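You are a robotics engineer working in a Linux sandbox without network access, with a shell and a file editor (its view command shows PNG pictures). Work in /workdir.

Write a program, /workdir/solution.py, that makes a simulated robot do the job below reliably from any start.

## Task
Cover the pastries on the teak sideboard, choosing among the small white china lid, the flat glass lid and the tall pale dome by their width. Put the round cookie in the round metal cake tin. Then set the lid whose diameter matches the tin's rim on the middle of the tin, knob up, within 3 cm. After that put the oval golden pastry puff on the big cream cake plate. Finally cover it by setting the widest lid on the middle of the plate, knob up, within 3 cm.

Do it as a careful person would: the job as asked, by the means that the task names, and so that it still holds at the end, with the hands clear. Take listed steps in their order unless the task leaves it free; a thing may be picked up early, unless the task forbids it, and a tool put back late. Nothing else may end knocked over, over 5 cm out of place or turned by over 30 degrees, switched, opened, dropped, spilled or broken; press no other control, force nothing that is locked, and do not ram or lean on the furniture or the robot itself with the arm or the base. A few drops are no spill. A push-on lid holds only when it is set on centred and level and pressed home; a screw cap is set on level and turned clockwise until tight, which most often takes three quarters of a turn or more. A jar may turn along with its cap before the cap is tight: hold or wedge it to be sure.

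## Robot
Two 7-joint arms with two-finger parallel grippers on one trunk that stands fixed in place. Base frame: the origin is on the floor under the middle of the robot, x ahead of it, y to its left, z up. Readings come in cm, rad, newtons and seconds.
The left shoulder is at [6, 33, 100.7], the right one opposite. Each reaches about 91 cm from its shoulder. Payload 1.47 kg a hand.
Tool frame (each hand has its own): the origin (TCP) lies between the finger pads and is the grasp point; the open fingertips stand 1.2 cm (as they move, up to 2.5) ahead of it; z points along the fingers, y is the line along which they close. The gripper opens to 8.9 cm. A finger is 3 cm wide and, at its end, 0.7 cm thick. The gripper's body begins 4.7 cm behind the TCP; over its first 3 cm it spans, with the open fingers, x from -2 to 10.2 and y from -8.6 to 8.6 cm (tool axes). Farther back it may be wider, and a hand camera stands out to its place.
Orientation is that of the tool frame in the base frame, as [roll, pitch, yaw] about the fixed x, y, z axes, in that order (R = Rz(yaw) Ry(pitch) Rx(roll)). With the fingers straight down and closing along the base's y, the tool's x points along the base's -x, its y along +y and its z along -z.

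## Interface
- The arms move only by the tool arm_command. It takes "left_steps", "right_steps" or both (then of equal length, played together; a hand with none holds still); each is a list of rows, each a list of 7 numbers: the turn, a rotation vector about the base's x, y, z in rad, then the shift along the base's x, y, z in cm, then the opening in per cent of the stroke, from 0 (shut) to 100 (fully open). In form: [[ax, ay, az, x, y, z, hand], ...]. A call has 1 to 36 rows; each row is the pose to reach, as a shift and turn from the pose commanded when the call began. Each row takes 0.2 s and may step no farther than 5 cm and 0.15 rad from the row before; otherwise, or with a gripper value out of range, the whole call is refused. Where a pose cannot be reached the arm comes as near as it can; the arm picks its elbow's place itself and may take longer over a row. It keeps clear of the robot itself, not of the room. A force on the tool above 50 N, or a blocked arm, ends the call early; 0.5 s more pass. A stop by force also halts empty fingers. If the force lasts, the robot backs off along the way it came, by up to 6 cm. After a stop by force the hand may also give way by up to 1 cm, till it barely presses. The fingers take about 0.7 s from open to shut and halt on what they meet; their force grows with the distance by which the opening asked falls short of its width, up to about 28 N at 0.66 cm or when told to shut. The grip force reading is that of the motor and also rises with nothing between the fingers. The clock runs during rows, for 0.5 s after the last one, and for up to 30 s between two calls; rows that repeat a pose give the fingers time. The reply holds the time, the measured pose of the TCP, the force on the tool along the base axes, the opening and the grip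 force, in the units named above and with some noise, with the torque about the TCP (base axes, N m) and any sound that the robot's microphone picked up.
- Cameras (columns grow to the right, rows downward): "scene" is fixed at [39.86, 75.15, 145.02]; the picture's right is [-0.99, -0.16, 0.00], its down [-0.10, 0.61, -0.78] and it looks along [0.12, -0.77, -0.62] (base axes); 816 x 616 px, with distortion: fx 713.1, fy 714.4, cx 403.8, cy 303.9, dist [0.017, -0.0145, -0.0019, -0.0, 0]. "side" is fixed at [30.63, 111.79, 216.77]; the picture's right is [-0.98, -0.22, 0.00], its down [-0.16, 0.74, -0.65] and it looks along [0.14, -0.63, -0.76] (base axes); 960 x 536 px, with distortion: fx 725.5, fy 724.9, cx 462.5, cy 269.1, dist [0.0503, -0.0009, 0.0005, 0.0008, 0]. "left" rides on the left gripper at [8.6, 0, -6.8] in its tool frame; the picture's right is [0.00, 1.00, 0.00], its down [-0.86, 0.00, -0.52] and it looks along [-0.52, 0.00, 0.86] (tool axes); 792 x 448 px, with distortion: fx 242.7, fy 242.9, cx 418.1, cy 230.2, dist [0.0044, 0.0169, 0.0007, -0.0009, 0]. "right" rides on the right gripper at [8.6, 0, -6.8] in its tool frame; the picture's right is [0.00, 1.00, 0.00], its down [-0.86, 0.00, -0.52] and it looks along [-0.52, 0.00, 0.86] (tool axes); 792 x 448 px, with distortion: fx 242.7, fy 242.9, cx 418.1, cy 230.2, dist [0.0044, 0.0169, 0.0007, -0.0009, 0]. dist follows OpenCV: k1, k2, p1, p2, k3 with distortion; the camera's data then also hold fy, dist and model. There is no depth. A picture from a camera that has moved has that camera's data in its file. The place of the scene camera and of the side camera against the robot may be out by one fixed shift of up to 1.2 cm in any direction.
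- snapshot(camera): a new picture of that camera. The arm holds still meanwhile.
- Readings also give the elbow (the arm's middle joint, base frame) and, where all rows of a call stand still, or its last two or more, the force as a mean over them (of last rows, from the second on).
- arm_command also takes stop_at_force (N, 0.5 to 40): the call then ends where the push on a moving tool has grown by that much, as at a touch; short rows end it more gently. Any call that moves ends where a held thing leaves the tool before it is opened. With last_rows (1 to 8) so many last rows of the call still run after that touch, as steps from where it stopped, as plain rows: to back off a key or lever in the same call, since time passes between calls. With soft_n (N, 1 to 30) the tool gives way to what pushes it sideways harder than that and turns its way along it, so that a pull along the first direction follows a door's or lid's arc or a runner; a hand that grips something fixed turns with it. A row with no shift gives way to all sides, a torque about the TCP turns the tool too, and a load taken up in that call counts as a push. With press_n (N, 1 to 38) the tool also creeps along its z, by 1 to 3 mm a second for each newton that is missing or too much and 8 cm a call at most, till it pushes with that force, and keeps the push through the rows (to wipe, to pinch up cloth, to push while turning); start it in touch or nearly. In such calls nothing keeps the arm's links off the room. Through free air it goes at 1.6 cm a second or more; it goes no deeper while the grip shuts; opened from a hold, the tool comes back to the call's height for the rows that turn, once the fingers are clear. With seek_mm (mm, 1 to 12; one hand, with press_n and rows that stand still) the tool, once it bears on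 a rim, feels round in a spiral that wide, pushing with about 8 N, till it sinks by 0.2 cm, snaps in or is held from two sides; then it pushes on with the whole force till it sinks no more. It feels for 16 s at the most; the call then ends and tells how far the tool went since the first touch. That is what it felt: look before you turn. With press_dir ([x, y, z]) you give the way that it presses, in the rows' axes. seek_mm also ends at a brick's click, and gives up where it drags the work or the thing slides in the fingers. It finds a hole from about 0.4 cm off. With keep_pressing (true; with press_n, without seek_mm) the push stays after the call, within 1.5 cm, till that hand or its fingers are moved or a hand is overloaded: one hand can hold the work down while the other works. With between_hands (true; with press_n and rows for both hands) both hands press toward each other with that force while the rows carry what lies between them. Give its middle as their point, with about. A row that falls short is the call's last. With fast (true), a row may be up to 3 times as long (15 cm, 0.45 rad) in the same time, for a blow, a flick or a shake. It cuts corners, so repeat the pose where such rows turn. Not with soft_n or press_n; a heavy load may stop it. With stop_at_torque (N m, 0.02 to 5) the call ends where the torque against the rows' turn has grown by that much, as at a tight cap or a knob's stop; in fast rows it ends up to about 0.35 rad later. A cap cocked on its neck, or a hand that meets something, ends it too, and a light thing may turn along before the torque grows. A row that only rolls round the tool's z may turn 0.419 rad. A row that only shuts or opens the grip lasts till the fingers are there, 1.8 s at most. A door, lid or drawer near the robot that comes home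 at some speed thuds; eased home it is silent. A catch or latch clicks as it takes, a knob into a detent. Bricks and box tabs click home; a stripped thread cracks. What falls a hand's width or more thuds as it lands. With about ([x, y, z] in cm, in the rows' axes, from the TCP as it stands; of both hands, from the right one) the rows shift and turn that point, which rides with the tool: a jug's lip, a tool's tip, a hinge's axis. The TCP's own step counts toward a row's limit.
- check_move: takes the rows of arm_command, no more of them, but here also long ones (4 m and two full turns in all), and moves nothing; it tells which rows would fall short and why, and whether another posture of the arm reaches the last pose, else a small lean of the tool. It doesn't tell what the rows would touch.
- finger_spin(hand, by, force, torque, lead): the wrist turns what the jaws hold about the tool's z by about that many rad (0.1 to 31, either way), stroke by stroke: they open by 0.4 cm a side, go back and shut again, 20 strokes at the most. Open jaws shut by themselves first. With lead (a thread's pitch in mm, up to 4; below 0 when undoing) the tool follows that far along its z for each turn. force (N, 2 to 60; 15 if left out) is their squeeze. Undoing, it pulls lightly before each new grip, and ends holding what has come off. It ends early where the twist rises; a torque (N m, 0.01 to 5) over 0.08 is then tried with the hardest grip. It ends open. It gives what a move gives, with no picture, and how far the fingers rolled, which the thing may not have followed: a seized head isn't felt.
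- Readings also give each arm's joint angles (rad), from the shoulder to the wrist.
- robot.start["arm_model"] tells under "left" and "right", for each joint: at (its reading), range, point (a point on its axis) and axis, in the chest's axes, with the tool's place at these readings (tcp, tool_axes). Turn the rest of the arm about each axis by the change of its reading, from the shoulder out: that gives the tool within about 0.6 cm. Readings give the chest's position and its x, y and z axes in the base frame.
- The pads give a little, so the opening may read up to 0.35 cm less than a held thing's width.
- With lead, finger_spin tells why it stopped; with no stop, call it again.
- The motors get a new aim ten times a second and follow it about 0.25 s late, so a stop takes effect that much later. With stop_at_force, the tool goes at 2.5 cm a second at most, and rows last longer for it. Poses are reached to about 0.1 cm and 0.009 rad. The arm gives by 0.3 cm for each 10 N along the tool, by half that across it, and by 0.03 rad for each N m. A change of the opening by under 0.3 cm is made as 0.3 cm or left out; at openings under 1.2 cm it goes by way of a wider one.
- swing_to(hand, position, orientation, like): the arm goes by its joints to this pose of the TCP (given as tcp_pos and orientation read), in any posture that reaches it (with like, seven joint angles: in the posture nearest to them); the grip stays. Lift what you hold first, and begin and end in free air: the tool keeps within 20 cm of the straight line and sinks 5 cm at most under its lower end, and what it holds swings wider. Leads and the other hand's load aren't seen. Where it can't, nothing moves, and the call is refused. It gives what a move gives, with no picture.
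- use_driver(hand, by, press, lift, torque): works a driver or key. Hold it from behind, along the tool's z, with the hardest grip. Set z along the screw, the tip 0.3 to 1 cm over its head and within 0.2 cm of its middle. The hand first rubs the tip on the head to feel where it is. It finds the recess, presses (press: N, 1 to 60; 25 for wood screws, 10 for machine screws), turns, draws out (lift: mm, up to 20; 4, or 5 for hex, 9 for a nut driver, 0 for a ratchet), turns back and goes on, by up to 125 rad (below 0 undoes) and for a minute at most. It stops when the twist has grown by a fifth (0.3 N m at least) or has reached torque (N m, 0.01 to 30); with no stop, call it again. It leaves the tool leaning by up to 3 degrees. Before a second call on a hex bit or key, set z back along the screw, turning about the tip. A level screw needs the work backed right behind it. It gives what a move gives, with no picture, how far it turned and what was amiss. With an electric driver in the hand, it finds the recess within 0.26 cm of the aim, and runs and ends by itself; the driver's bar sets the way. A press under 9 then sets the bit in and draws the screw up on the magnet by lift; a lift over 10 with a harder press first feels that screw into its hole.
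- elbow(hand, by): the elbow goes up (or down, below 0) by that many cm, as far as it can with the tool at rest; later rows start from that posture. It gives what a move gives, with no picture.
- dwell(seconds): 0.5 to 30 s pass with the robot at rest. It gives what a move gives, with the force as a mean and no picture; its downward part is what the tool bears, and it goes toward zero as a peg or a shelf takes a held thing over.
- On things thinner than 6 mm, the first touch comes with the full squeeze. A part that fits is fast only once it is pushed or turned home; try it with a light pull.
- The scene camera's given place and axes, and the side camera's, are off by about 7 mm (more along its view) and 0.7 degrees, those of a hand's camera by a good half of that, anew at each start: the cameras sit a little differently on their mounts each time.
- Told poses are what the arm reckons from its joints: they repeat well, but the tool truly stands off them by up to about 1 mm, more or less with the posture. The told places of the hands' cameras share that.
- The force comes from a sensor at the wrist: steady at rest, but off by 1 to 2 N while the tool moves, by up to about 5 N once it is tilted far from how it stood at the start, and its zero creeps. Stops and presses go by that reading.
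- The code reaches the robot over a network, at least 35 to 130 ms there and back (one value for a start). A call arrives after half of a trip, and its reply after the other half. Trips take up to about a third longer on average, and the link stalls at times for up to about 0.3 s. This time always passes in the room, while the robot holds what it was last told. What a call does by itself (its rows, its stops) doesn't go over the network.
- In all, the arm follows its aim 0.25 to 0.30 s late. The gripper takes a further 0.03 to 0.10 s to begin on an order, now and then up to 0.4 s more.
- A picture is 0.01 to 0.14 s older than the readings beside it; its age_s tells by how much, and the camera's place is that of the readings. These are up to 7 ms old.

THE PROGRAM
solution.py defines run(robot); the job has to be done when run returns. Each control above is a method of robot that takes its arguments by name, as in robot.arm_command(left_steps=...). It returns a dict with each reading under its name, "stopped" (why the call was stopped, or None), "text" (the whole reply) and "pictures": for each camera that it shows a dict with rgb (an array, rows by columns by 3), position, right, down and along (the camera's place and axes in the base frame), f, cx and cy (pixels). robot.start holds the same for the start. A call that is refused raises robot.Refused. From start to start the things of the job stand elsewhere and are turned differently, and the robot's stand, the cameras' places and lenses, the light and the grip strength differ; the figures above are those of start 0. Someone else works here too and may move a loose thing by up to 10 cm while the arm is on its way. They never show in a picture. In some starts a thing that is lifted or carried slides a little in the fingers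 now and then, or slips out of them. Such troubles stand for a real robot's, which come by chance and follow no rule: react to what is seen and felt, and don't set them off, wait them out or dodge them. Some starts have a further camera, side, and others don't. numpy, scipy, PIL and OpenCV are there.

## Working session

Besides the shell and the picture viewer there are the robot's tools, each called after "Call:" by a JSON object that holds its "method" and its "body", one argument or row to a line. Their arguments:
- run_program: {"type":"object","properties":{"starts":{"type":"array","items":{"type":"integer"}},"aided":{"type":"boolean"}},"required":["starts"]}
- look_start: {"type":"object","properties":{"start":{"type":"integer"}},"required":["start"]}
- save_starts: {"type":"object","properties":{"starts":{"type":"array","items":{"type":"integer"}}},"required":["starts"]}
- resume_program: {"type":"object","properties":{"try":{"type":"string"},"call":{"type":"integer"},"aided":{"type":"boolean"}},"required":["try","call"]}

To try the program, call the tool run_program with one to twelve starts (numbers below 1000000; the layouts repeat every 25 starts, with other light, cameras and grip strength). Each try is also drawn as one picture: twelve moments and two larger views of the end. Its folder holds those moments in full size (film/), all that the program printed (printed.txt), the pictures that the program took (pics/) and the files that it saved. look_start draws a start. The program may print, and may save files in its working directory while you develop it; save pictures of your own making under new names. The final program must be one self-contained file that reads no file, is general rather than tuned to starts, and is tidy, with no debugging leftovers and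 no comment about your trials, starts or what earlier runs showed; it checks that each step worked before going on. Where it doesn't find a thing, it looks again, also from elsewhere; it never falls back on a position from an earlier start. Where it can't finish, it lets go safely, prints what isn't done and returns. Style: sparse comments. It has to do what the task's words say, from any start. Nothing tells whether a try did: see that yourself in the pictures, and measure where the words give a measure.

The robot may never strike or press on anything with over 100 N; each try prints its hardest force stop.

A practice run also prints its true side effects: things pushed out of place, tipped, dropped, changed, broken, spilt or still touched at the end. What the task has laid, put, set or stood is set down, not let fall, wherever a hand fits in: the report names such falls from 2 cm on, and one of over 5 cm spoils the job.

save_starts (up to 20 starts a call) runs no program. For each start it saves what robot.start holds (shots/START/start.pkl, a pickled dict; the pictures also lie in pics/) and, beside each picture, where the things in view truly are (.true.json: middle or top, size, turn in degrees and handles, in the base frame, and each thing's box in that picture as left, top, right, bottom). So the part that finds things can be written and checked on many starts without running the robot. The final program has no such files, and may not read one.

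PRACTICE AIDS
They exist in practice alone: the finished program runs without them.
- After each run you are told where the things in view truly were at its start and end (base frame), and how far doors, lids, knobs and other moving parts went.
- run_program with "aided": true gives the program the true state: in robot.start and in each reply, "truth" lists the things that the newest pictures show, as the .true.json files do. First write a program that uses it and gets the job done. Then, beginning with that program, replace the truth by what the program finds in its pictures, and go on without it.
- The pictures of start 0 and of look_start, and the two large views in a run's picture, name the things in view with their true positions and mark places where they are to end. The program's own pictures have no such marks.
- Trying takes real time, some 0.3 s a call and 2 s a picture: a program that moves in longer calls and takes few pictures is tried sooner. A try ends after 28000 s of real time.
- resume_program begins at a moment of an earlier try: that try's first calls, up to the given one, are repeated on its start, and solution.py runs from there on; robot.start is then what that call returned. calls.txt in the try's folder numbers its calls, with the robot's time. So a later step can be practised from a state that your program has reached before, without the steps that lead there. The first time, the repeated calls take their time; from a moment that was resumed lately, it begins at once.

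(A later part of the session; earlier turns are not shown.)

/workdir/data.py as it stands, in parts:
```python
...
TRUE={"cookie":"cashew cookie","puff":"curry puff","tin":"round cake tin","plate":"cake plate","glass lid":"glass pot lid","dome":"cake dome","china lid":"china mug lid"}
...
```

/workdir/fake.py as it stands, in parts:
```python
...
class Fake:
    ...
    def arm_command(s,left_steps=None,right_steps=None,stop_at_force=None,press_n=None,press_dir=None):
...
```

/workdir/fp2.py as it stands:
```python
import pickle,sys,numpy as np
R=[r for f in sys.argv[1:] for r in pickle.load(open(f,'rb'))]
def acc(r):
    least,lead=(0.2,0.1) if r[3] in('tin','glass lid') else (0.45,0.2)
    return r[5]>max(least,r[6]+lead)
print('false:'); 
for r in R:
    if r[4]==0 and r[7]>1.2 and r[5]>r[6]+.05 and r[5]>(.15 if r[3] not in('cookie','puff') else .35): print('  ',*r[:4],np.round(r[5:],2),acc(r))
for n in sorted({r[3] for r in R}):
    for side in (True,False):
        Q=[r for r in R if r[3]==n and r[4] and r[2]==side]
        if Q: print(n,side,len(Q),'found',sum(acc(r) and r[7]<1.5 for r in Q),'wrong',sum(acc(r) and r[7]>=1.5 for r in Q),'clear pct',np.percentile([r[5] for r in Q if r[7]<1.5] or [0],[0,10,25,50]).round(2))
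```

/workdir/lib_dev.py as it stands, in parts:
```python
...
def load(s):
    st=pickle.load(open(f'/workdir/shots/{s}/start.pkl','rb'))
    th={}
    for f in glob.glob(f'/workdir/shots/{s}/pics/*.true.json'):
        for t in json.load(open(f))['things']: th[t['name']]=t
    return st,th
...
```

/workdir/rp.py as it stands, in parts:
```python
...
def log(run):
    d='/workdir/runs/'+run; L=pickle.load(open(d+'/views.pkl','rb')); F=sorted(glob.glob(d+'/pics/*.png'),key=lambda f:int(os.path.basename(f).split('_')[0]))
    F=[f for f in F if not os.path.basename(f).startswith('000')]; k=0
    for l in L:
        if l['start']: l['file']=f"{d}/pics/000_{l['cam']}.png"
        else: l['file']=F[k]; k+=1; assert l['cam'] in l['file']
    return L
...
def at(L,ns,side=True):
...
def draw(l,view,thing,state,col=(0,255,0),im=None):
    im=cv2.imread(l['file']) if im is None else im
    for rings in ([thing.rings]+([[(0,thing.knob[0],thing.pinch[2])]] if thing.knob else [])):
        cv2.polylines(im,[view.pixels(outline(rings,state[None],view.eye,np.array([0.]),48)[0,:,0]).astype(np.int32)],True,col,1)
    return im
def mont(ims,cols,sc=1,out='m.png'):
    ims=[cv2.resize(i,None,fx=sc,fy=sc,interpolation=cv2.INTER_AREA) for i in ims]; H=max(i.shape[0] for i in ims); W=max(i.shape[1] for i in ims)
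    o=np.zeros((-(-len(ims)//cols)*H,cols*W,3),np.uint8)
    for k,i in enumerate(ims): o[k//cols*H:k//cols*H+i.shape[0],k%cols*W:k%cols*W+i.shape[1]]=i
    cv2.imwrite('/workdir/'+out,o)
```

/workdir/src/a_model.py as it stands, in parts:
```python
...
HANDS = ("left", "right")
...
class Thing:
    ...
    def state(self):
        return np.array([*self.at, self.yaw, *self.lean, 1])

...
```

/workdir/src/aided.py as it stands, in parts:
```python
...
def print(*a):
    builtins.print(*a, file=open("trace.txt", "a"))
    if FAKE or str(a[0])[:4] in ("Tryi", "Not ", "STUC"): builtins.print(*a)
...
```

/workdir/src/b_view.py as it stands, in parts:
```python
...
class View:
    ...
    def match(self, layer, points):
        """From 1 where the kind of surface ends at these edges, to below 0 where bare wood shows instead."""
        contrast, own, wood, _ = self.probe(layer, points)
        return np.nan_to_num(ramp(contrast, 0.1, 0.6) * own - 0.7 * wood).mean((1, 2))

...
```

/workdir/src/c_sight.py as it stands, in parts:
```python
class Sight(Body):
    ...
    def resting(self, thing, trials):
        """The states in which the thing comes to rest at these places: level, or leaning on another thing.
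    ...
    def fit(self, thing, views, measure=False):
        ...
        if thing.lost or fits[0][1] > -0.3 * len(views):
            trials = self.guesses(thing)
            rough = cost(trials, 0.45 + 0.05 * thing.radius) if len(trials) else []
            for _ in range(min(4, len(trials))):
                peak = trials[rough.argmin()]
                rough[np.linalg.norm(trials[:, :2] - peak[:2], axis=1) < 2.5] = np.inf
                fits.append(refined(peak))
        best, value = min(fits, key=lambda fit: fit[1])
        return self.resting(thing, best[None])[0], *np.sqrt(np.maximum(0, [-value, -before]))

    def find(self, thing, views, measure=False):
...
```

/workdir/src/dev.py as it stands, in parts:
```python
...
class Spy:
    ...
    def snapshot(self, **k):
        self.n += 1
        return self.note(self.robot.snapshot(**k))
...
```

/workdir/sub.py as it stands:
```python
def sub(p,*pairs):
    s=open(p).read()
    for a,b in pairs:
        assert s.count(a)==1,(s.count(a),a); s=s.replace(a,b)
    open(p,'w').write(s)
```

View /workdir/runs/026_start308/film.png

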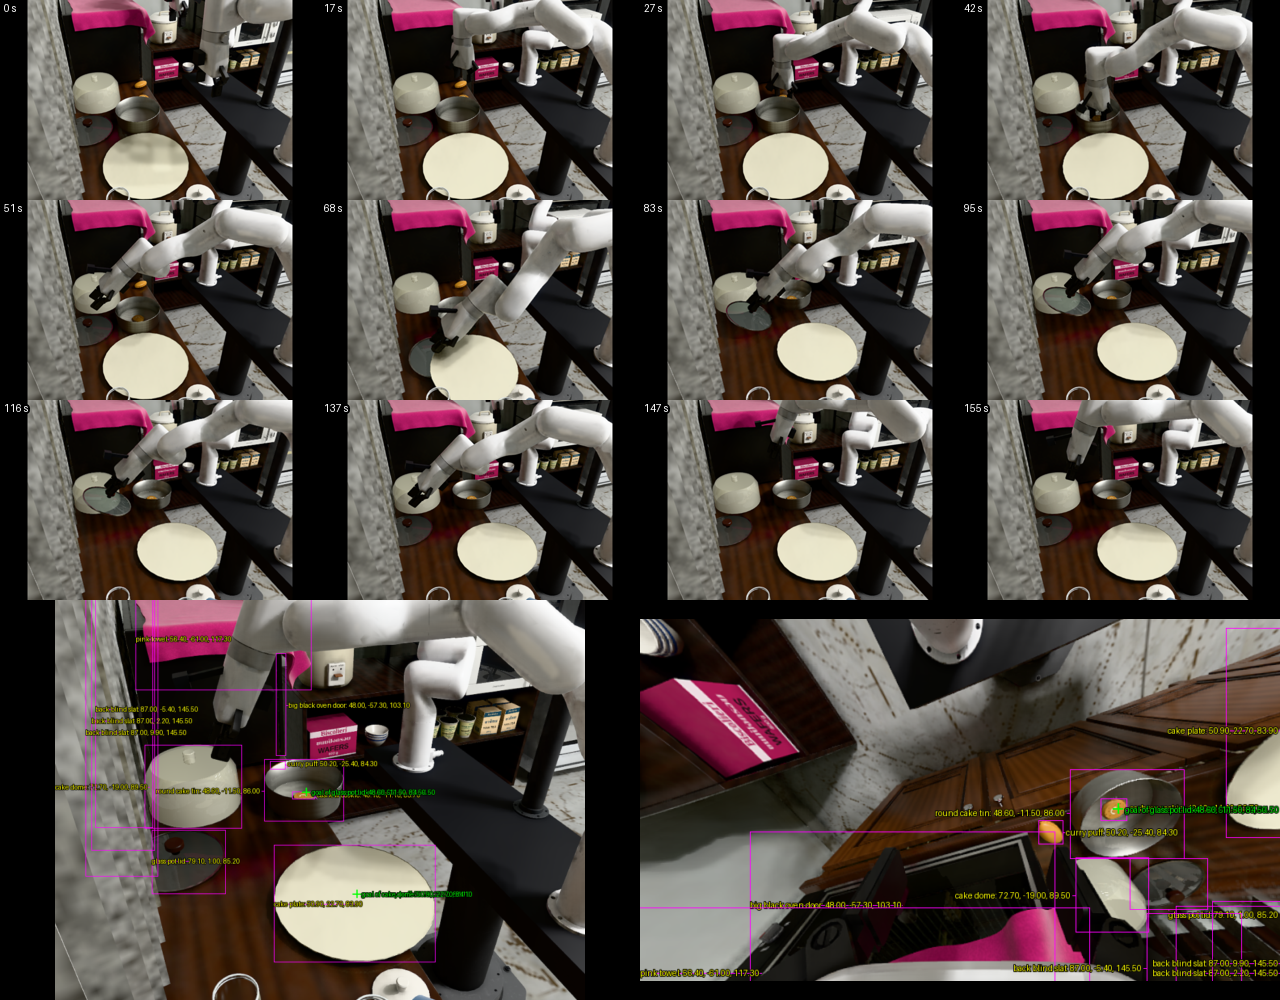

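```bash
cd /workdir && grep -v "FIT \(china\|cookie\|puff\|dome\)" runs/026_start308/trace.txt | sed -n '/CHOSE cookie/,$p' | cut -c1-175 | head -90
```

```text
CHOSE cookie l10
#5 16.4 l n9 [ 51.92 -13.77  95.3 ] [-0.  1. 36.] F[0.3, 0.1, 0.1] gap 6.48 0.1N  
   FIT tin v2 #7 0.57 (was 0.56) [59.06  1.2  83.  ] yaw 0 lean [0. 0.] moved 0.1 err 0.1 tilt 0 cpu 0.1
   FIT plate v2 #7 0.90 (was 0.90) [63.31 24.7  83.  ] yaw 0 lean [0. 0.] moved 0.1 err 0.4 tilt 0 cpu 0.0
   FIT glass lid v2 #7 0.29 (was 0.28) [79.32  0.47 83.  ] yaw 0 lean [0. 0.] moved 0.4 err 0.6 tilt 0 cpu 0.6
#8 21.9 l n2 [ 52.01 -13.87  88.36] [-0.  1. 36.] F[0.1, 0.1, 0.3] gap 6.48 0.2N  
#10 23.9 l n6 [ 52.15 -13.84  86.05] [-0.  1. 36.] F[0.0, 0.0, 0.1] gap 6.48 0.0N  
#11 26.2 l n8 [ 52.13 -13.94  85.04] [ 0.  1. 36.] F[0.0, 0.5, 1.3] gap 6.48 0.0N in row 8 (left hand): the force on the tool changed by as much as was asked; the commanded po
#12 27.1 l n1 [ 52.12 -13.94  85.17] [ 0.  1. 36.] F[0.1, 0.1, 0.7] gap 6.48 0.1N  
   FIT tin v2 #14 0.49 (was 0.48) [59.12  1.16 83.  ] yaw 0 lean [0. 0.] moved 0.1 err 0.2 tilt 0 cpu 0.2
   FIT plate v2 #14 0.90 (was 0.90) [63.31 24.7  83.  ] yaw 0 lean [0. 0.] moved 0.1 err 0.4 tilt 0 cpu 0.0
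   FIT glass lid v2 #14 0.27 (was 0.26) [79.34  0.49 83.  ] yaw 0 lean [0. 0.] moved 0.4 err 0.6 tilt 0 cpu 0.5
#15 30.2 l n1 [ 52.14 -13.94  85.31] [-0.  1. 36.] F[0.1, -0.5, 2.5] gap 4.99 1.1N  
#16 31.3 l n1 [ 52.08 -13.91  85.34] [ 0.  1. 36.] F[0.3, -0.3, 2.8] gap 4.99 8.6N  
#17 32.6 l n3 [ 52.08 -13.87  86.2 ] [ 0.  1. 36.] F[-0.2, -0.1, 0.0] gap 4.99 9.1N  
#18 33.8 l n3 [ 53.23 -15.16  87.46] [ 0.  1. 36.] F[0.0, -0.2, 0.1] gap 4.99 9.5N  
#19 36.8 l n11 [59.    1.29 92.69] [-0.  1. 36.] F[-0.2, -0.1, 0.1] gap 4.99 9.0N  
   FIT tin v2 #21 0.55 (was 0.54) [58.85  1.39 83.  ] yaw 0 lean [0. 0.] moved 0.2 err 0.2 tilt 0 cpu 0.1
#22 40.1 l n11 [59.06  1.3  87.36] [-0.  1. 36.] F[0.1, -0.3, 0.1] gap 4.99 8.8N  
#23 42.4 l n10 [59.04  1.26 85.64] [-0.  1. 36.] F[0.3, 0.0, 0.4] gap 4.99 18.5N in row 8 (left hand): the force on the tool changed by as much as was asked; the commanded pos
#24 43.5 l n1 [59.03  1.26 85.63] [-0.  1. 36.] F[0.0, 0.0, 0.1] gap 6.05 0.1N  
#25 45.5 l n3 [58.92  1.27 95.59] [-0.  1. 36.] F[0.1, 0.2, -0.1] gap 6.05 0.1N  
   FIT tin v2 #27 0.66 (was 0.65) [58.93  1.43 83.  ] yaw 0 lean [0. 0.] moved 0.2 err 0.1 tilt 0 cpu 0.2
   FIT plate v2 #27 0.91 (was 0.91) [63.25 24.72 83.  ] yaw 0 lean [0. 0.] moved 0.1 err 0.4 tilt 0 cpu 0.0
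   FIT glass lid v2 #27 0.33 (was 0.31) [79.31  0.46 83.  ] yaw 0 lean [0. 0.] moved 0.4 err 0.6 tilt 0 cpu 0.4
PLAN glass lid left cost 12.1 hd -3 tilt 47 roll 0 swing 1 shy 0.0 short 0.0 aside [ 0.1  -0.21] span 3.5 skew -3 V [-0.7  5.  -8.2 18. ] H [5. 5. 4. 4. 3. 3. 2. 2. 1. 1.] cpu
CHOSE glass lid l12
#28 51.0 l n10 [74.29  0.9  96.43] [ 0. 47. -3.] F[2.6, -1.5, 0.1] gap 6.05 0.1N  
   FIT glass lid v1 #30 0.76 (was 0.74) [79.07  0.94 83.  ] yaw 0 lean [0. 0.] moved 0.2 err 0.1 tilt 0 cpu 0.0
   FIT tin v2 #30 0.47 (was 0.46) [59.04  1.3  83.  ] yaw 0 lean [0. 0.] moved 0.0 err 0.0 tilt 0 cpu 0.2
   FIT plate v2 #30 0.93 (was 0.92) [63.25 24.72 83.  ] yaw 0 lean [0. 0.] moved 0.1 err 0.4 tilt 0 cpu 0.0
#31 55.8 l n2 [77.    1.05 90.64] [ 0. 47. -3.] F[3.0, -1.3, 0.3] gap 6.05 0.0N  
   FIT glass lid v1 #32 0.71 (was 0.70) [79.    0.91 83.  ] yaw 0 lean [0. 0.] moved 0.1 err 0.1 tilt 0 cpu 0.0
#33 58.9 l n7 [78.32  0.99 88.35] [-0. 47. -3.] F[2.9, -1.5, -0.1] gap 6.05 0.0N  
   FIT tin v2 #35 0.23 (was 0.23) [59.03  1.2  83.  ] yaw 0 lean [0. 0.] moved 0.1 err 0.1 tilt 0 cpu 0.1
   FIT plate v2 #35 0.90 (was 0.89) [63.31 24.7  83.  ] yaw 0 lean [0. 0.] moved 0.1 err 0.4 tilt 0 cpu 0.0
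   FIT glass lid v1 #35 0.61 (was 0.61) [78.95  0.92 83.  ] yaw 0 lean [0. 0.] moved 0.1 err 0.1 tilt 0 cpu 0.0
#36 62.0 l n1 [78.32  0.96 88.37] [-0. 47. -3.] F[3.0, -0.7, 0.0] gap 3.55 23.9N  
#37 64.0 l n2 [78.3   0.96 89.47] [-0. 47. -3.] F[3.0, -0.7, 1.0] gap 3.6 24.3N  
#38 67.7 l n15 [70.44 19.06 90.22] [ 0. 47. -3.] F[3.9, -1.3, -2.7] gap 3.55 24.3N  
#39 70.6 l n11 [58.35  1.21 95.8 ] [ 0. 47. -3.] F[3.1, -0.9, -1.9] gap 3.55 23.7N  
   FIT tin v2 #41 0.22 (was 0.00) [63.8   0.77 83.  ] yaw 0 lean [0. 0.] moved 4.8 err 19.5 tilt 0 cpu 0.2
#42 73.9 l n10 [63.18  0.81 95.76] [ 0. 47. -4.] F[3.1, -1.0, -2.5] gap 3.55 23.9N  
   FIT tin v2 #44 0.21 (was 0.00) [68.72  0.2  83.  ] yaw 0 lean [0. 0.] moved 5.0 err 23.3 tilt 0 cpu 0.1
#45 77.3 l n11 [ 67.97   0.27 100.25] [ 0. 47. -4.] F[3.3, -0.9, -2.6] gap 3.55 23.7N  
   FIT tin v2 #47 0.05 (was 0.00) [76.05 -2.58 83.  ] yaw 0 lean [0. 0.] moved 7.8 err 28.9 tilt 0 cpu 0.1
#48 80.2 l n9 [68.04  0.23 96.14] [-1. 47. -3.] F[2.9, -1.0, -2.1] gap 3.55 24.3N  
#49 82.9 l n10 [67.98  0.28 93.32] [-1. 47. -3.] F[3.0, -1.0, -2.5] gap 3.55 24.1N  
#50 86.0 l n12 [ 68.16   0.15 100.35] [ 0. 47. -3.] F[3.1, -1.3, -2.2] gap 3.55 23.6N  
   FIT tin v2 #52 0.06 (was 0.00) [67.28 -7.3  83.  ] yaw 0 lean [0. 0.] moved 7.6 err 19.1 tilt 0 cpu 0.2
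#53 89.0 l n9 [68.15  0.23 96.04] [ 0. 47. -3.] F[3.3, -0.9, -2.5] gap 3.55 24.0N  
#54 91.6 l n10 [68.14  0.15 93.34] [ 0. 47. -3.] F[3.1, -0.9, -2.3] gap 3.55 23.9N  
#55 94.8 l n12 [ 68.02   0.21 100.33] [ 1. 47. -3.] F[2.8, -1.0, -2.5] gap 3.55 23.5N  
   FIT tin v2 #57 0.08 (was 0.00) [76.05 -2.56 83.  ] yaw 0 lean [0. 0.] moved 7.8 err 28.9 tilt 0 cpu 0.2
#58 97.7 l n9 [68.07  0.24 96.06] [ 1. 47. -3.] F[3.1, -1.1, -2.4] gap 3.55 24.4N  
#59 100.4 l n10 [68.04  0.23 93.35] [ 1. 47. -3.] F[2.9, -1.2, -2.3] gap 3.55 23.6N  
#60 103.6 l n12 [ 68.05   0.2  100.34] [-0. 47. -2.] F[2.7, -1.1, -2.5] gap 3.55 24.0N  
   FIT tin v2 #62 0.03 (was 0.00) [ 71.32 -10.94  83.  ] yaw 0 lean [0. 0.] moved 11.4 err 22.7 tilt 0 cpu 0.1
#63 106.5 l n9 [68.04  0.32 96.04] [-0. 47. -3.] F[3.1, -1.5, -2.4] gap 3.55 23.6N  
#64 109.2 l n10 [68.    0.29 93.33] [-0. 47. -3.] F[3.0, -0.8, -2.2] gap 3.55 23.8N  
Trying again: the glass lid does not come to rest on the tin
#65 116.3 l n32 [ 68.04   0.19 100.3 ] [-0. 47. -3.] F[2.8, -1.5, -2.4] gap 3.55 23.7N  
#66 123.5 l n32 [62.14  6.89 95.78] [-0. 47. -3.] F[3.3, -1.0, -2.2] gap 3.55 23.7N  
#67 130.4 l n31 [78.29  0.92 90.02] [-0. 47. -3.] F[3.3, -1.4, -2.3] gap 3.53 24.2N  
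#68 131.2 l n1 [78.35  1.03 90.17] [-0. 47. -3.] F[3.2, -0.9, -2.8] gap 3.53 24.4N  
#69 133.1 l n10 [78.36  0.95 89.42] [-0. 47. -3.] F[3.3, -1.7, -0.3] gap 3.48 23.5N in row 6 (left hand): the force on the tool changed by as much as was asked; the commanded 
#70 134.5 l n7 [78.34  0.95 89.42] [-0. 47. -3.] F[2.9, -1.5, 0.2] gap 3.48 24.0N in row 4 (left hand): the force on the tool changed by as much as was asked; the commanded po
#71 135.5 l n1 [78.34  0.95 89.4 ] [-0. 47. -3.] F[2.7, -1.4, 0.0] gap 5.57 0.1N  
#72 136.9 l n3 [74.68  1.25 97.78] [-0. 47. -3.] F[2.7, -1.2, -0.1] gap 5.57 0.1N  
   FIT glass lid v2 #74 0.14 (was 0.00) [ 56.55 -17.63  89.36] yaw 0 lean [ -7. -45.] moved 29.6 err 30.8 tilt 0 cpu 0.6
   FIT tin v2 #74 0.00 (was 0.00) [75.74 -0.04 83.  ] yaw 0 lean [0. 0.] moved 7.0 err 29.5 tilt 0 cpu 0.1
   FIT plate v2 #74 0.70 (was 0.00) [51.29 22.45 83.  ] yaw 0 lean [0. 0.] moved 12.2 err 0.5 tilt 0 cpu 0.2
SEEK glass lid
#75 141.3 l n5 [ 70.23  -0.19 106.82] [-0. 23.  5.] F[1.4, -0.5, -0.2] gap 5.57 0.0N  
   FIT glass lid v2 #77 0.07 (was 0.00) [ 75.12 -16.84  93.6 ] yaw 0 lean [0. 0.] moved 20.5 err 21.1 tilt 0 cpu 0.4
#78 143.9 l n5 [ 58.39   4.1  106.87] [ 0. 17. -4.] F[1.6, -0.7, 0.3] gap 5.57 0.1N  
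   FIT glass lid v2 #80 0.05 (was 0.00) [50.69 50.84 83.  ] yaw 0 lean [0. 0.] moved 57.4 err 57.4 tilt 0 cpu 0.5
#81 147.0 l n7 [ 55.8  -15.03 106.7 ] [ 0. 24. -8.] F[1.8, -1.2, -0.2] gap 5.57 0.1N  
   FIT glass lid v2 #83 0.10 (was 0.00) [46.78 39.56 83.8 ] yaw 0 lean [-5. -1.] moved 50.3 err 50.5 tilt 0 cpu 0.6
#84 151.4 l n13 [ 60.06  28.87 108.59] [-0. 10. -1.] F[1.1, -0.8, -0.1] gap 5.57 0.0N  
   FIT glass lid v2 #86 0.15 (was 0.00) [ 56.84 -17.35  89.72] yaw 0 lean [ -7. -47.] moved 29.3 err 30.6 tilt 0 cpu 0.4
#87 155.1 l n11 [ 67.86  -0.06 106.58] [ 0. 23. -5.] F[1.6, -0.5, -0.1] gap 5.57 0.0N  
   FIT glass lid v2 #89 0.07 (was 0.00) [ 75.07 -16.7   93.6 ] yaw 0 lean [0. 0.] moved 20.4 err 21.0 tilt 0 cpu 0.5
Stopped: the glass lid is nowhere to be seen. Not done: matching lid on the tin; puff onto the plate; widest lid on the plate.
```

```bash
cd /workdir && cat > slides.py <<'EOF'
import glob,re,sys
for f in sorted(glob.glob('runs/*/trace.txt')):
    if f<'runs/'+(sys.argv[1] if len(sys.argv)>1 else '0'): continue
    name=None; z0=None; out=[]; prev=None
    for l in open(f):
        if l.startswith(('CHOSE','PLAN')) and not l.startswith('PLAN  '): name=l.split()[1]
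        m=re.match(r'#(\d+) ([\d.]+) (\w) n(\d+) \[(.*?)\] \[(.*?)\] F\[(.*?)\] gap ([\d.]+) ([\d.]+)N(.*)',l)
        if not m: continue
        n=int(m[4]); p=[float(x) for x in m[5].split()]; gap=float(m[8]); F=float(m[9]); fz=float(m[7].split(',')[2])
        if z0 is None and n==1 and F>1.5 and gap>1: z0=p[2]; k=0; fs=[]; rise=[]
        elif z0 is not None:
            if 'left the tool' in m[10] or F<1.5 and n>1: out.append(f'{name}:SLIP@{len(fs)}'); z0=None
            elif n==1 and F<1.5:
                if fs: out.append(f'{name}:{prev[2]-z0:.1f}'+(f'(f{fs[0]:.0f})' if name in('glass','dome') else ''))
                z0=None
            elif n>1: fs.append(fz)
        prev=p
    print(f[5:-10],*out)
EOF
python slides.py | cut -c1-200 | grep -v "start[0-9]* *$"
```

```text
013_start0 cookie:0.3 glass:6.1(f-3) puff:0.8 dome:1.1(f-2)
013_start37 cookie:0.3 glass:6.0(f-2) puff:0.9 dome:1.0(f-2)
014_start10 cookie:0.3 glass:6.0(f-2) puff:0.8 dome:1.0(f-2)
014_start29 cookie:0.3 glass:6.0(f-3) puff:0.8 dome:1.0(f-2)
014_start35 cookie:0.5 glass:6.0(f-4) puff:0.8 dome:1.0(f-2)
014_start44 cookie:0.3 glass:6.0(f-3) puff:0.8 dome:1.0(f-1)
014_start46 cookie:0.3 glass:6.0(f-2) puff:SLIP@0 puff:SLIP@0 puff:0.8 dome:SLIP@1 dome:1.5(f-2)
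014_start48 cookie:0.3 glass:6.2(f-1) puff:0.8 dome:1.0(f-1)
016_start101 cookie:0.3 glass:6.0(f-2) puff:0.8 dome:1.0(f-1)
016_start102 cookie:0.3 glass:6.1(f-2) puff:0.9 dome:1.1(f-2)
016_start104 cookie:0.3 glass:6.1(f-3) puff:SLIP@1 puff:1.0 dome:1.3(f-2)
016_start108 cookie:0.3 glass:6.5(f-3) puff:SLIP@2 dome:1.1(f-2)
016_start109 cookie:0.3 glass:7.5(f-2) puff:0.8 dome:1.0(f-3)
016_start111 cookie:0.3 glass:6.3(f-3) puff:0.8 dome:1.1(f-2)
016_start115 cookie:0.3 glass:6.0(f-3) puff:0.8 dome:1.0(f-2)
016_start122 cookie:0.3 glass:SLIP@2 glass:4.4(f-4) puff:SLIP@0 puff:SLIP@0 puff:SLIP@3 dome:1.1(f-3)
018_start0 cookie:7.4 cookie:0.0 glass:8.5(f-2) glass:2.5(f-2) puff:11.8 puff:0.8 dome:11.7(f-1)
018_start13 cookie:7.5 cookie:0.3 glass:8.3(f-2) glass:-0.0(f-2) puff:11.8 puff:0.0 dome:11.8(f-2) dome:-0.3(f-2)
018_start22 cookie:7.3 cookie:0.0 glass:8.5(f-3) glass:0.0(f-3) puff:-0.1 puff:11.8 puff:0.1 dome:11.9(f-2) dome:-2.1(f-2)
018_start5 cookie:7.4 cookie:0.3 glass:6.0(f-3) puff:0.0 puff:11.7 puff:0.8 dome:11.8(f-2) dome:-1.8(f-2)
019_start0 cookie:0.3 glass:6.1(f-3) puff:2.3
019_start1 cookie:0.3 glass:6.0(f-2) puff:2.2 puff:0.0 dome:9.4(f-2) dome:-2.2(f-2)
019_start13 cookie:0.3 glass:6.7(f-2) puff:0.8 dome:5.0(f-2) dome:1.1(f0)
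019_start3 cookie:2.1 cookie:0.3 glass:7.3(f-2) glass:4.3(f-2) puff:-0.0 puff:2.1 puff:1.1 dome:12.0(f-1) dome:-2.0(f-1)
024_start0 cookie:0.3 glass:6.0(f-2) puff:0.8 dome:1.1(f-2)
024_start13 cookie:0.3 glass:6.2(f-2) puff:0.8 dome:SLIP@1 dome:1.1(f-2)
024_start3 glass:1.0(f-2)
025_start0 glass:-0.0(f-3) glass:-0.0(f-3) cookie:SLIP@0 cookie:0.3 glass:6.1(f-2) puff:0.8 dome:1.1(f-2)
025_start13 glass:-0.0(f-2) glass:0.0(f-2) cookie:0.3 glass:6.4(f-2) puff:0.8 dome:1.1(f-2)
025_start3 glass:0.1(f-3)
026_start302 cookie:0.3 glass:6.0(f-2) puff:0.0 puff:0.8 dome:1.0(f-2)
026_start304 cookie:0.3 glass:6.1(f-2) puff:0.9 dome:1.1(f-2)
026_start306 cookie:0.3 glass:6.0(f-3) puff:0.8 dome:1.5(f-2)
026_start308 cookie:0.3 glass:1.0(f1)
026_start310 cookie:0.3 glass:6.0(f-2) puff:0.8 dome:1.0(f-0)
026_start311 cookie:0.3 glass:6.1(f-4) puff:-0.0 puff:0.8 dome:1.3(f-3)
026_start315 cookie:0.3 glass:6.0(f-2) puff:0.0 puff:0.8 dome:1.0(f-1)
026_start318 cookie:0.3 glass:6.0(f-3) puff:0.0 puff:0.8 dome:1.1(f-2)
```

```bash
cd /workdir && python - <<'EOF'
from rp import *
ims=[]
for run in ('026_start308','026_start304','026_start306'):
    L=log(run); name='dome' if '306' in run else 'glass lid'
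    G=[l for l in L if l['held']==name][:2]
    S,V,G=at(L,[l['n'] for l in G]); t=S.by[name]; tr=G[-1]['truth'][TRUE[name]]
    print(run,G[0]['n'],t.at,tr['centre'],tr['tilt'],tr['size'])
    for l,v in zip(G,V):
        im=draw(l,v,t,t.state()); ims.append(im[:448] if l['cam'] in HANDS else im[50:498])
mont(ims,2,.75)
EOF
```

```text
026_start308 40 [59.01  1.18 90.48] [59.9, 1.2, 91.6] 24 [17.8, 17.8, 4.4]
026_start304 40 [58.89 -0.03 90.35] [58.7, -0.1, 92.4] 0 [17.8, 17.8, 4.4]
026_start306 82 [63.25 24.81 87.94] [63.1, 25.0, 94.0] 0 [19.8, 20.8, 13.1]
```

View /workdir/m.png

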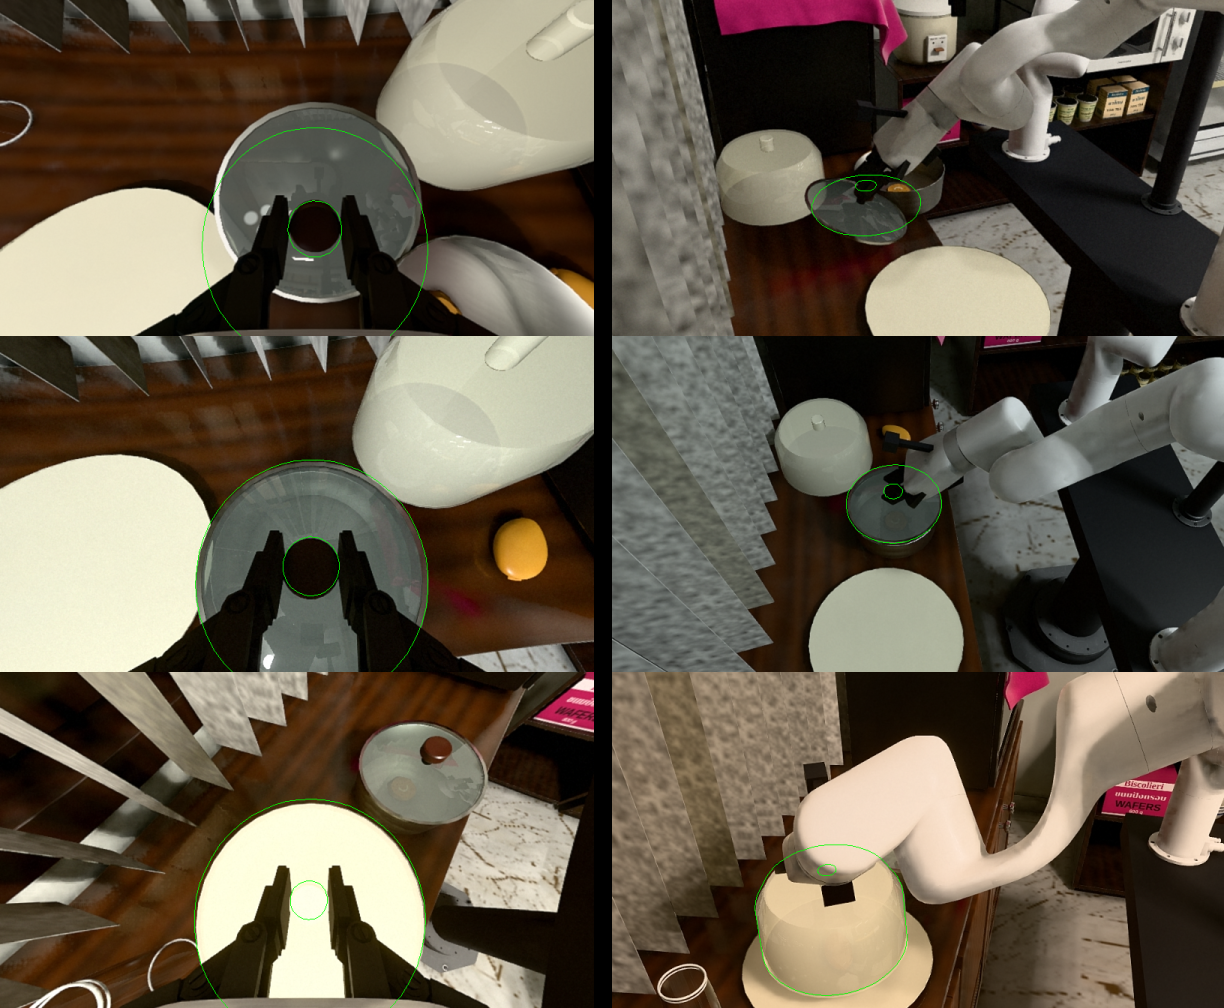

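```bash
cd /workdir && cat > solution.py <<'EOF'
def run(robot):
    def show(r):
        for t in r["truth"]:
            if t["name"] in ("glass pot lid",): print(t["centre"], t["tilt"], t.get("yaw"))
    r = robot.arm_command(left_steps=[[0, 0, 0, 0, 0, 0.3, 0]]); print(r["left_tcp_pos"], r["left_force"], r["left_ft_torque"], r["left_finger_gap"])
    show(robot.snapshot(camera="left"))
    r = robot.arm_command(left_steps=[[0, 0, 0, 0, 0, 0.8, 0]]); print(r["left_tcp_pos"], r["left_force"], r["left_ft_torque"], r["left_finger_gap"])
    show(robot.snapshot(camera="left"))
EOF
grep -v FIT runs/016_start109/trace.txt | grep -A16 "CHOSE glass" | cut -c1-120; grep -v FIT runs/016_start108/trace.txt | grep -A16 "CHOSE glass" | cut -c1-120 | tail -12
```

```text
(no output)
```

Call:
{"method": "resume_program", "body": {
  "try": "026_start308",
  "call": 37,
  "aided": true
}}

```text
start 308: the program ran to its end; ended at 66 s after 4 calls; force stops 0; side effects: soup pot lid is still touched; picture: runs/027_start308/film.png
truly, at the start (base frame, cm): cashew cookie middle [52.3, -13.9, 83.4], turned 170.0 degrees; round cake tin middle [59.0, 1.3, 86.0], turned 87.0 degrees; glass pot lid middle [79.0, 1.0, 85.2], turned -90.0 degrees; curry puff middle [50.2, -25.4, 84.3], turned 26.0 degrees; cake plate middle [63.0, 25.0, 83.9], turned -90.0 degrees; cake dome middle [72.7, -19.0, 89.5], turned -90.0 degrees; china mug lid middle [52.0, 42.0, 84.5], turned -90.0 degrees; drinking glass middle [61.0, 50.0, 88.8], turned -90.0 degrees; drinking glass middle [75.0, 42.0, 88.8], turned -90.0 degrees; big black oven door middle [48.0, -57.3, 103.1], turned to 0.0 degrees (shut 0.0, open 88.0); drinking glass middle [71.0, 50.0, 88.8], turned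 -90.0 degrees
truly, at the end (base frame, cm): cashew cookie middle [59.2, 1.4, 83.7], turned 169.0 degrees; round cake tin middle [59.0, 1.3, 86.0], turned 87.0 degrees; glass pot lid middle [79.0, 1.0, 86.2], turned -90.0 degrees; curry puff middle [50.2, -25.4, 84.3], turned 26.0 degrees; cake plate middle [63.0, 25.0, 83.9], turned -90.0 degrees; cake dome middle [72.7, -19.0, 89.5], turned -90.0 degrees; big black oven door middle [48.0, -57.3, 103.1], turned to 0.0 degrees (shut 0.0, open 88.0); pink towel middle [56.4, -61.0, 117.3], its own corners [[45.9, -28.8, 103.7], [47.1, -95.9, 104.9], [77.2, -93.2, 113.3], [77.1, -29.3, 113.0]], 69% lying open; drinking glass middle [75.0, 42.0, 88.8], turned -90.0 degrees; thai tea box middle [58.2, 2.9, 52.1], turned -82.0 degrees; thai tea box middle [58.0, -10.4, 52.1], turned -82.0 degrees
truly, parts that move: big black oven door turns from 0 (shut) to 88 (open) degrees: 0 at the start, 0 to 0 on the way, 0 at the end; back blind slat turns from -2 (shut) to 70 (open) degrees: 0 at the start, 0 to 0 on the way, 0 at the end; back blind slat turns from -2 (shut) to 70 (open) degrees: 0 at the start, 0 to 0 on the way, 0 at the end; teak sideboard eighth door turns from 0 (shut) to 100 (open) degrees: 0 at the start, 0 to 0 on the way, 0 at the end
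[78.26, 0.95, 89.48] [3.1, -1.4, -1.8] [0.06, 0.19, 0.12] 3.6
[78.9, 1.0, 85.2] 0 -90.0
[78.33, 1.01, 90.43] [3.0, -0.9, -2.6] [0.09, 0.31, 0.08] 3.6
[79.0, 1.0, 86.1] 0 -90.0
```

```bash
cd /workdir && python - <<'EOF'
from sub import sub
sub('src/c_sight.py', ('''        return self.resting(thing, best[None])[0], *np.sqrt(np.maximum(0, [-value, -before]))
''', '''        return self.resting(thing, best[None])[0], *(-np.sign([value, before]) * np.sqrt(np.abs([value, before])))
'''))
EOF
export OMP_NUM_THREADS=1 OPENBLAS_NUM_THREADS=1; (python fp.py /tmp/fp1.pkl 026_start302 026_start304 026_start306 026_start310 024_start0 & python fp.py /tmp/fp2.pkl 026_start311 026_start315 026_start318 025_start13 024_start13; wait) 2>&1 | tail -5
python fp2.py /tmp/fp1.pkl /tmp/fp2.pkl; python - <<'EOF'
import pickle,numpy as np
R=[r for f in ('/tmp/fp1.pkl','/tmp/fp2.pkl') for r in pickle.load(open(f,'rb'))]
for n in sorted({r[3] for r in R}):
    P=[r[6] for r in R if r[3]==n and not r[4]]; Q=[r[6] for r in R if r[3]==n and r[4]]
    print(n,len(P),'present',np.percentile(P,[0,2,10,50]).round(2),'absent',np.percentile(Q,[10,25,50,75,90,100]).round(2))
EOF
```

```text
false:
   026_start302 36 False dome [0.21 0.12 8.65 8.82] False
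   024_start0 6 False dome [0.27 0.19 9.64 9.74] False
   024_start0 16 False dome [ 0.2   0.14 13.07 13.17] False
   026_start311 20 False dome [ 0.22  0.09 12.29 12.33] False
   026_start311 26 False dome [ 0.22  0.14 11.88 11.91] False
   025_start13 6 False dome [ 0.26  0.17 11.95 12.06] False
   025_start13 103 False dome [0.25 0.06 9.11 9.26] False
   024_start13 6 False dome [ 0.24  0.13 12.08 12.  ] False
   024_start13 8 False dome [ 0.25  0.15 11.63 11.63] False
   024_start13 52 False dome [ 0.27  0.18 11.7  11.7 ] False
   024_start13 92 False dome [0.25 0.06 8.86 9.22] False
china lid True 15 found 15 wrong 0 clear pct [1.29 1.29 1.29 1.29]
china lid False 197 found 197 wrong 0 clear pct [0.65 0.75 0.77 0.78]
cookie True 5 found 2 wrong 0 clear pct [0.22 0.31 0.44 0.65]
cookie False 35 found 24 wrong 0 clear pct [0.12 0.31 0.43 0.9 ]
dome True 18 found 18 wrong 0 clear pct [0.54 0.65 0.74 0.94]
dome False 184 found 139 wrong 0 clear pct [0.07 0.26 0.56 0.74]
glass lid True 18 found 16 wrong 0 clear pct [0.19 0.63 0.7  0.75]
glass lid False 184 found 167 wrong 0 clear pct [0.04 0.25 0.41 0.59]
plate True 14 found 14 wrong 0 clear pct [1.08 1.38 1.41 1.41]
plate False 141 found 141 wrong 0 clear pct [0.86 0.99 1.   1.  ]
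puff True 16 found 12 wrong 0 clear pct [0.39 0.49 0.71 1.  ]
puff False 162 found 124 wrong 0 clear pct [0.03 0.51 0.71 0.82]
tin True 9 found 8 wrong 0 clear pct [0.09 0.26 0.31 0.51]
tin False 77 found 72 wrong 0 clear pct [0.04 0.25 0.35 0.5 ]
china lid 212 present [0.6  0.6  0.74 0.79] absent [-0.39 -0.3  -0.2  -0.04  0.01  0.16]
cookie 40 present [ 0.   -0.    0.1   0.77] absent [-0.58 -0.49 -0.24 -0.07  0.    0.09]
dome 202 present [0.   0.06 0.17 0.73] absent [-0.73 -0.54 -0.32 -0.06  0.04  0.26]
glass lid 202 present [-0.3   0.    0.18  0.59] absent [-0.84 -0.65 -0.44 -0.27 -0.08  0.03]
plate 155 present [0.82 0.9  0.99 1.  ] absent [-0.31 -0.24 -0.19 -0.14 -0.1  -0.01]
puff 178 present [ 0.   -0.   -0.    0.71] absent [-0.63 -0.45 -0.19 -0.    0.    0.29]
tin 86 present [0.   0.05 0.23 0.49] absent [-0.28 -0.2  -0.09 -0.03  0.02  0.1 ]
```

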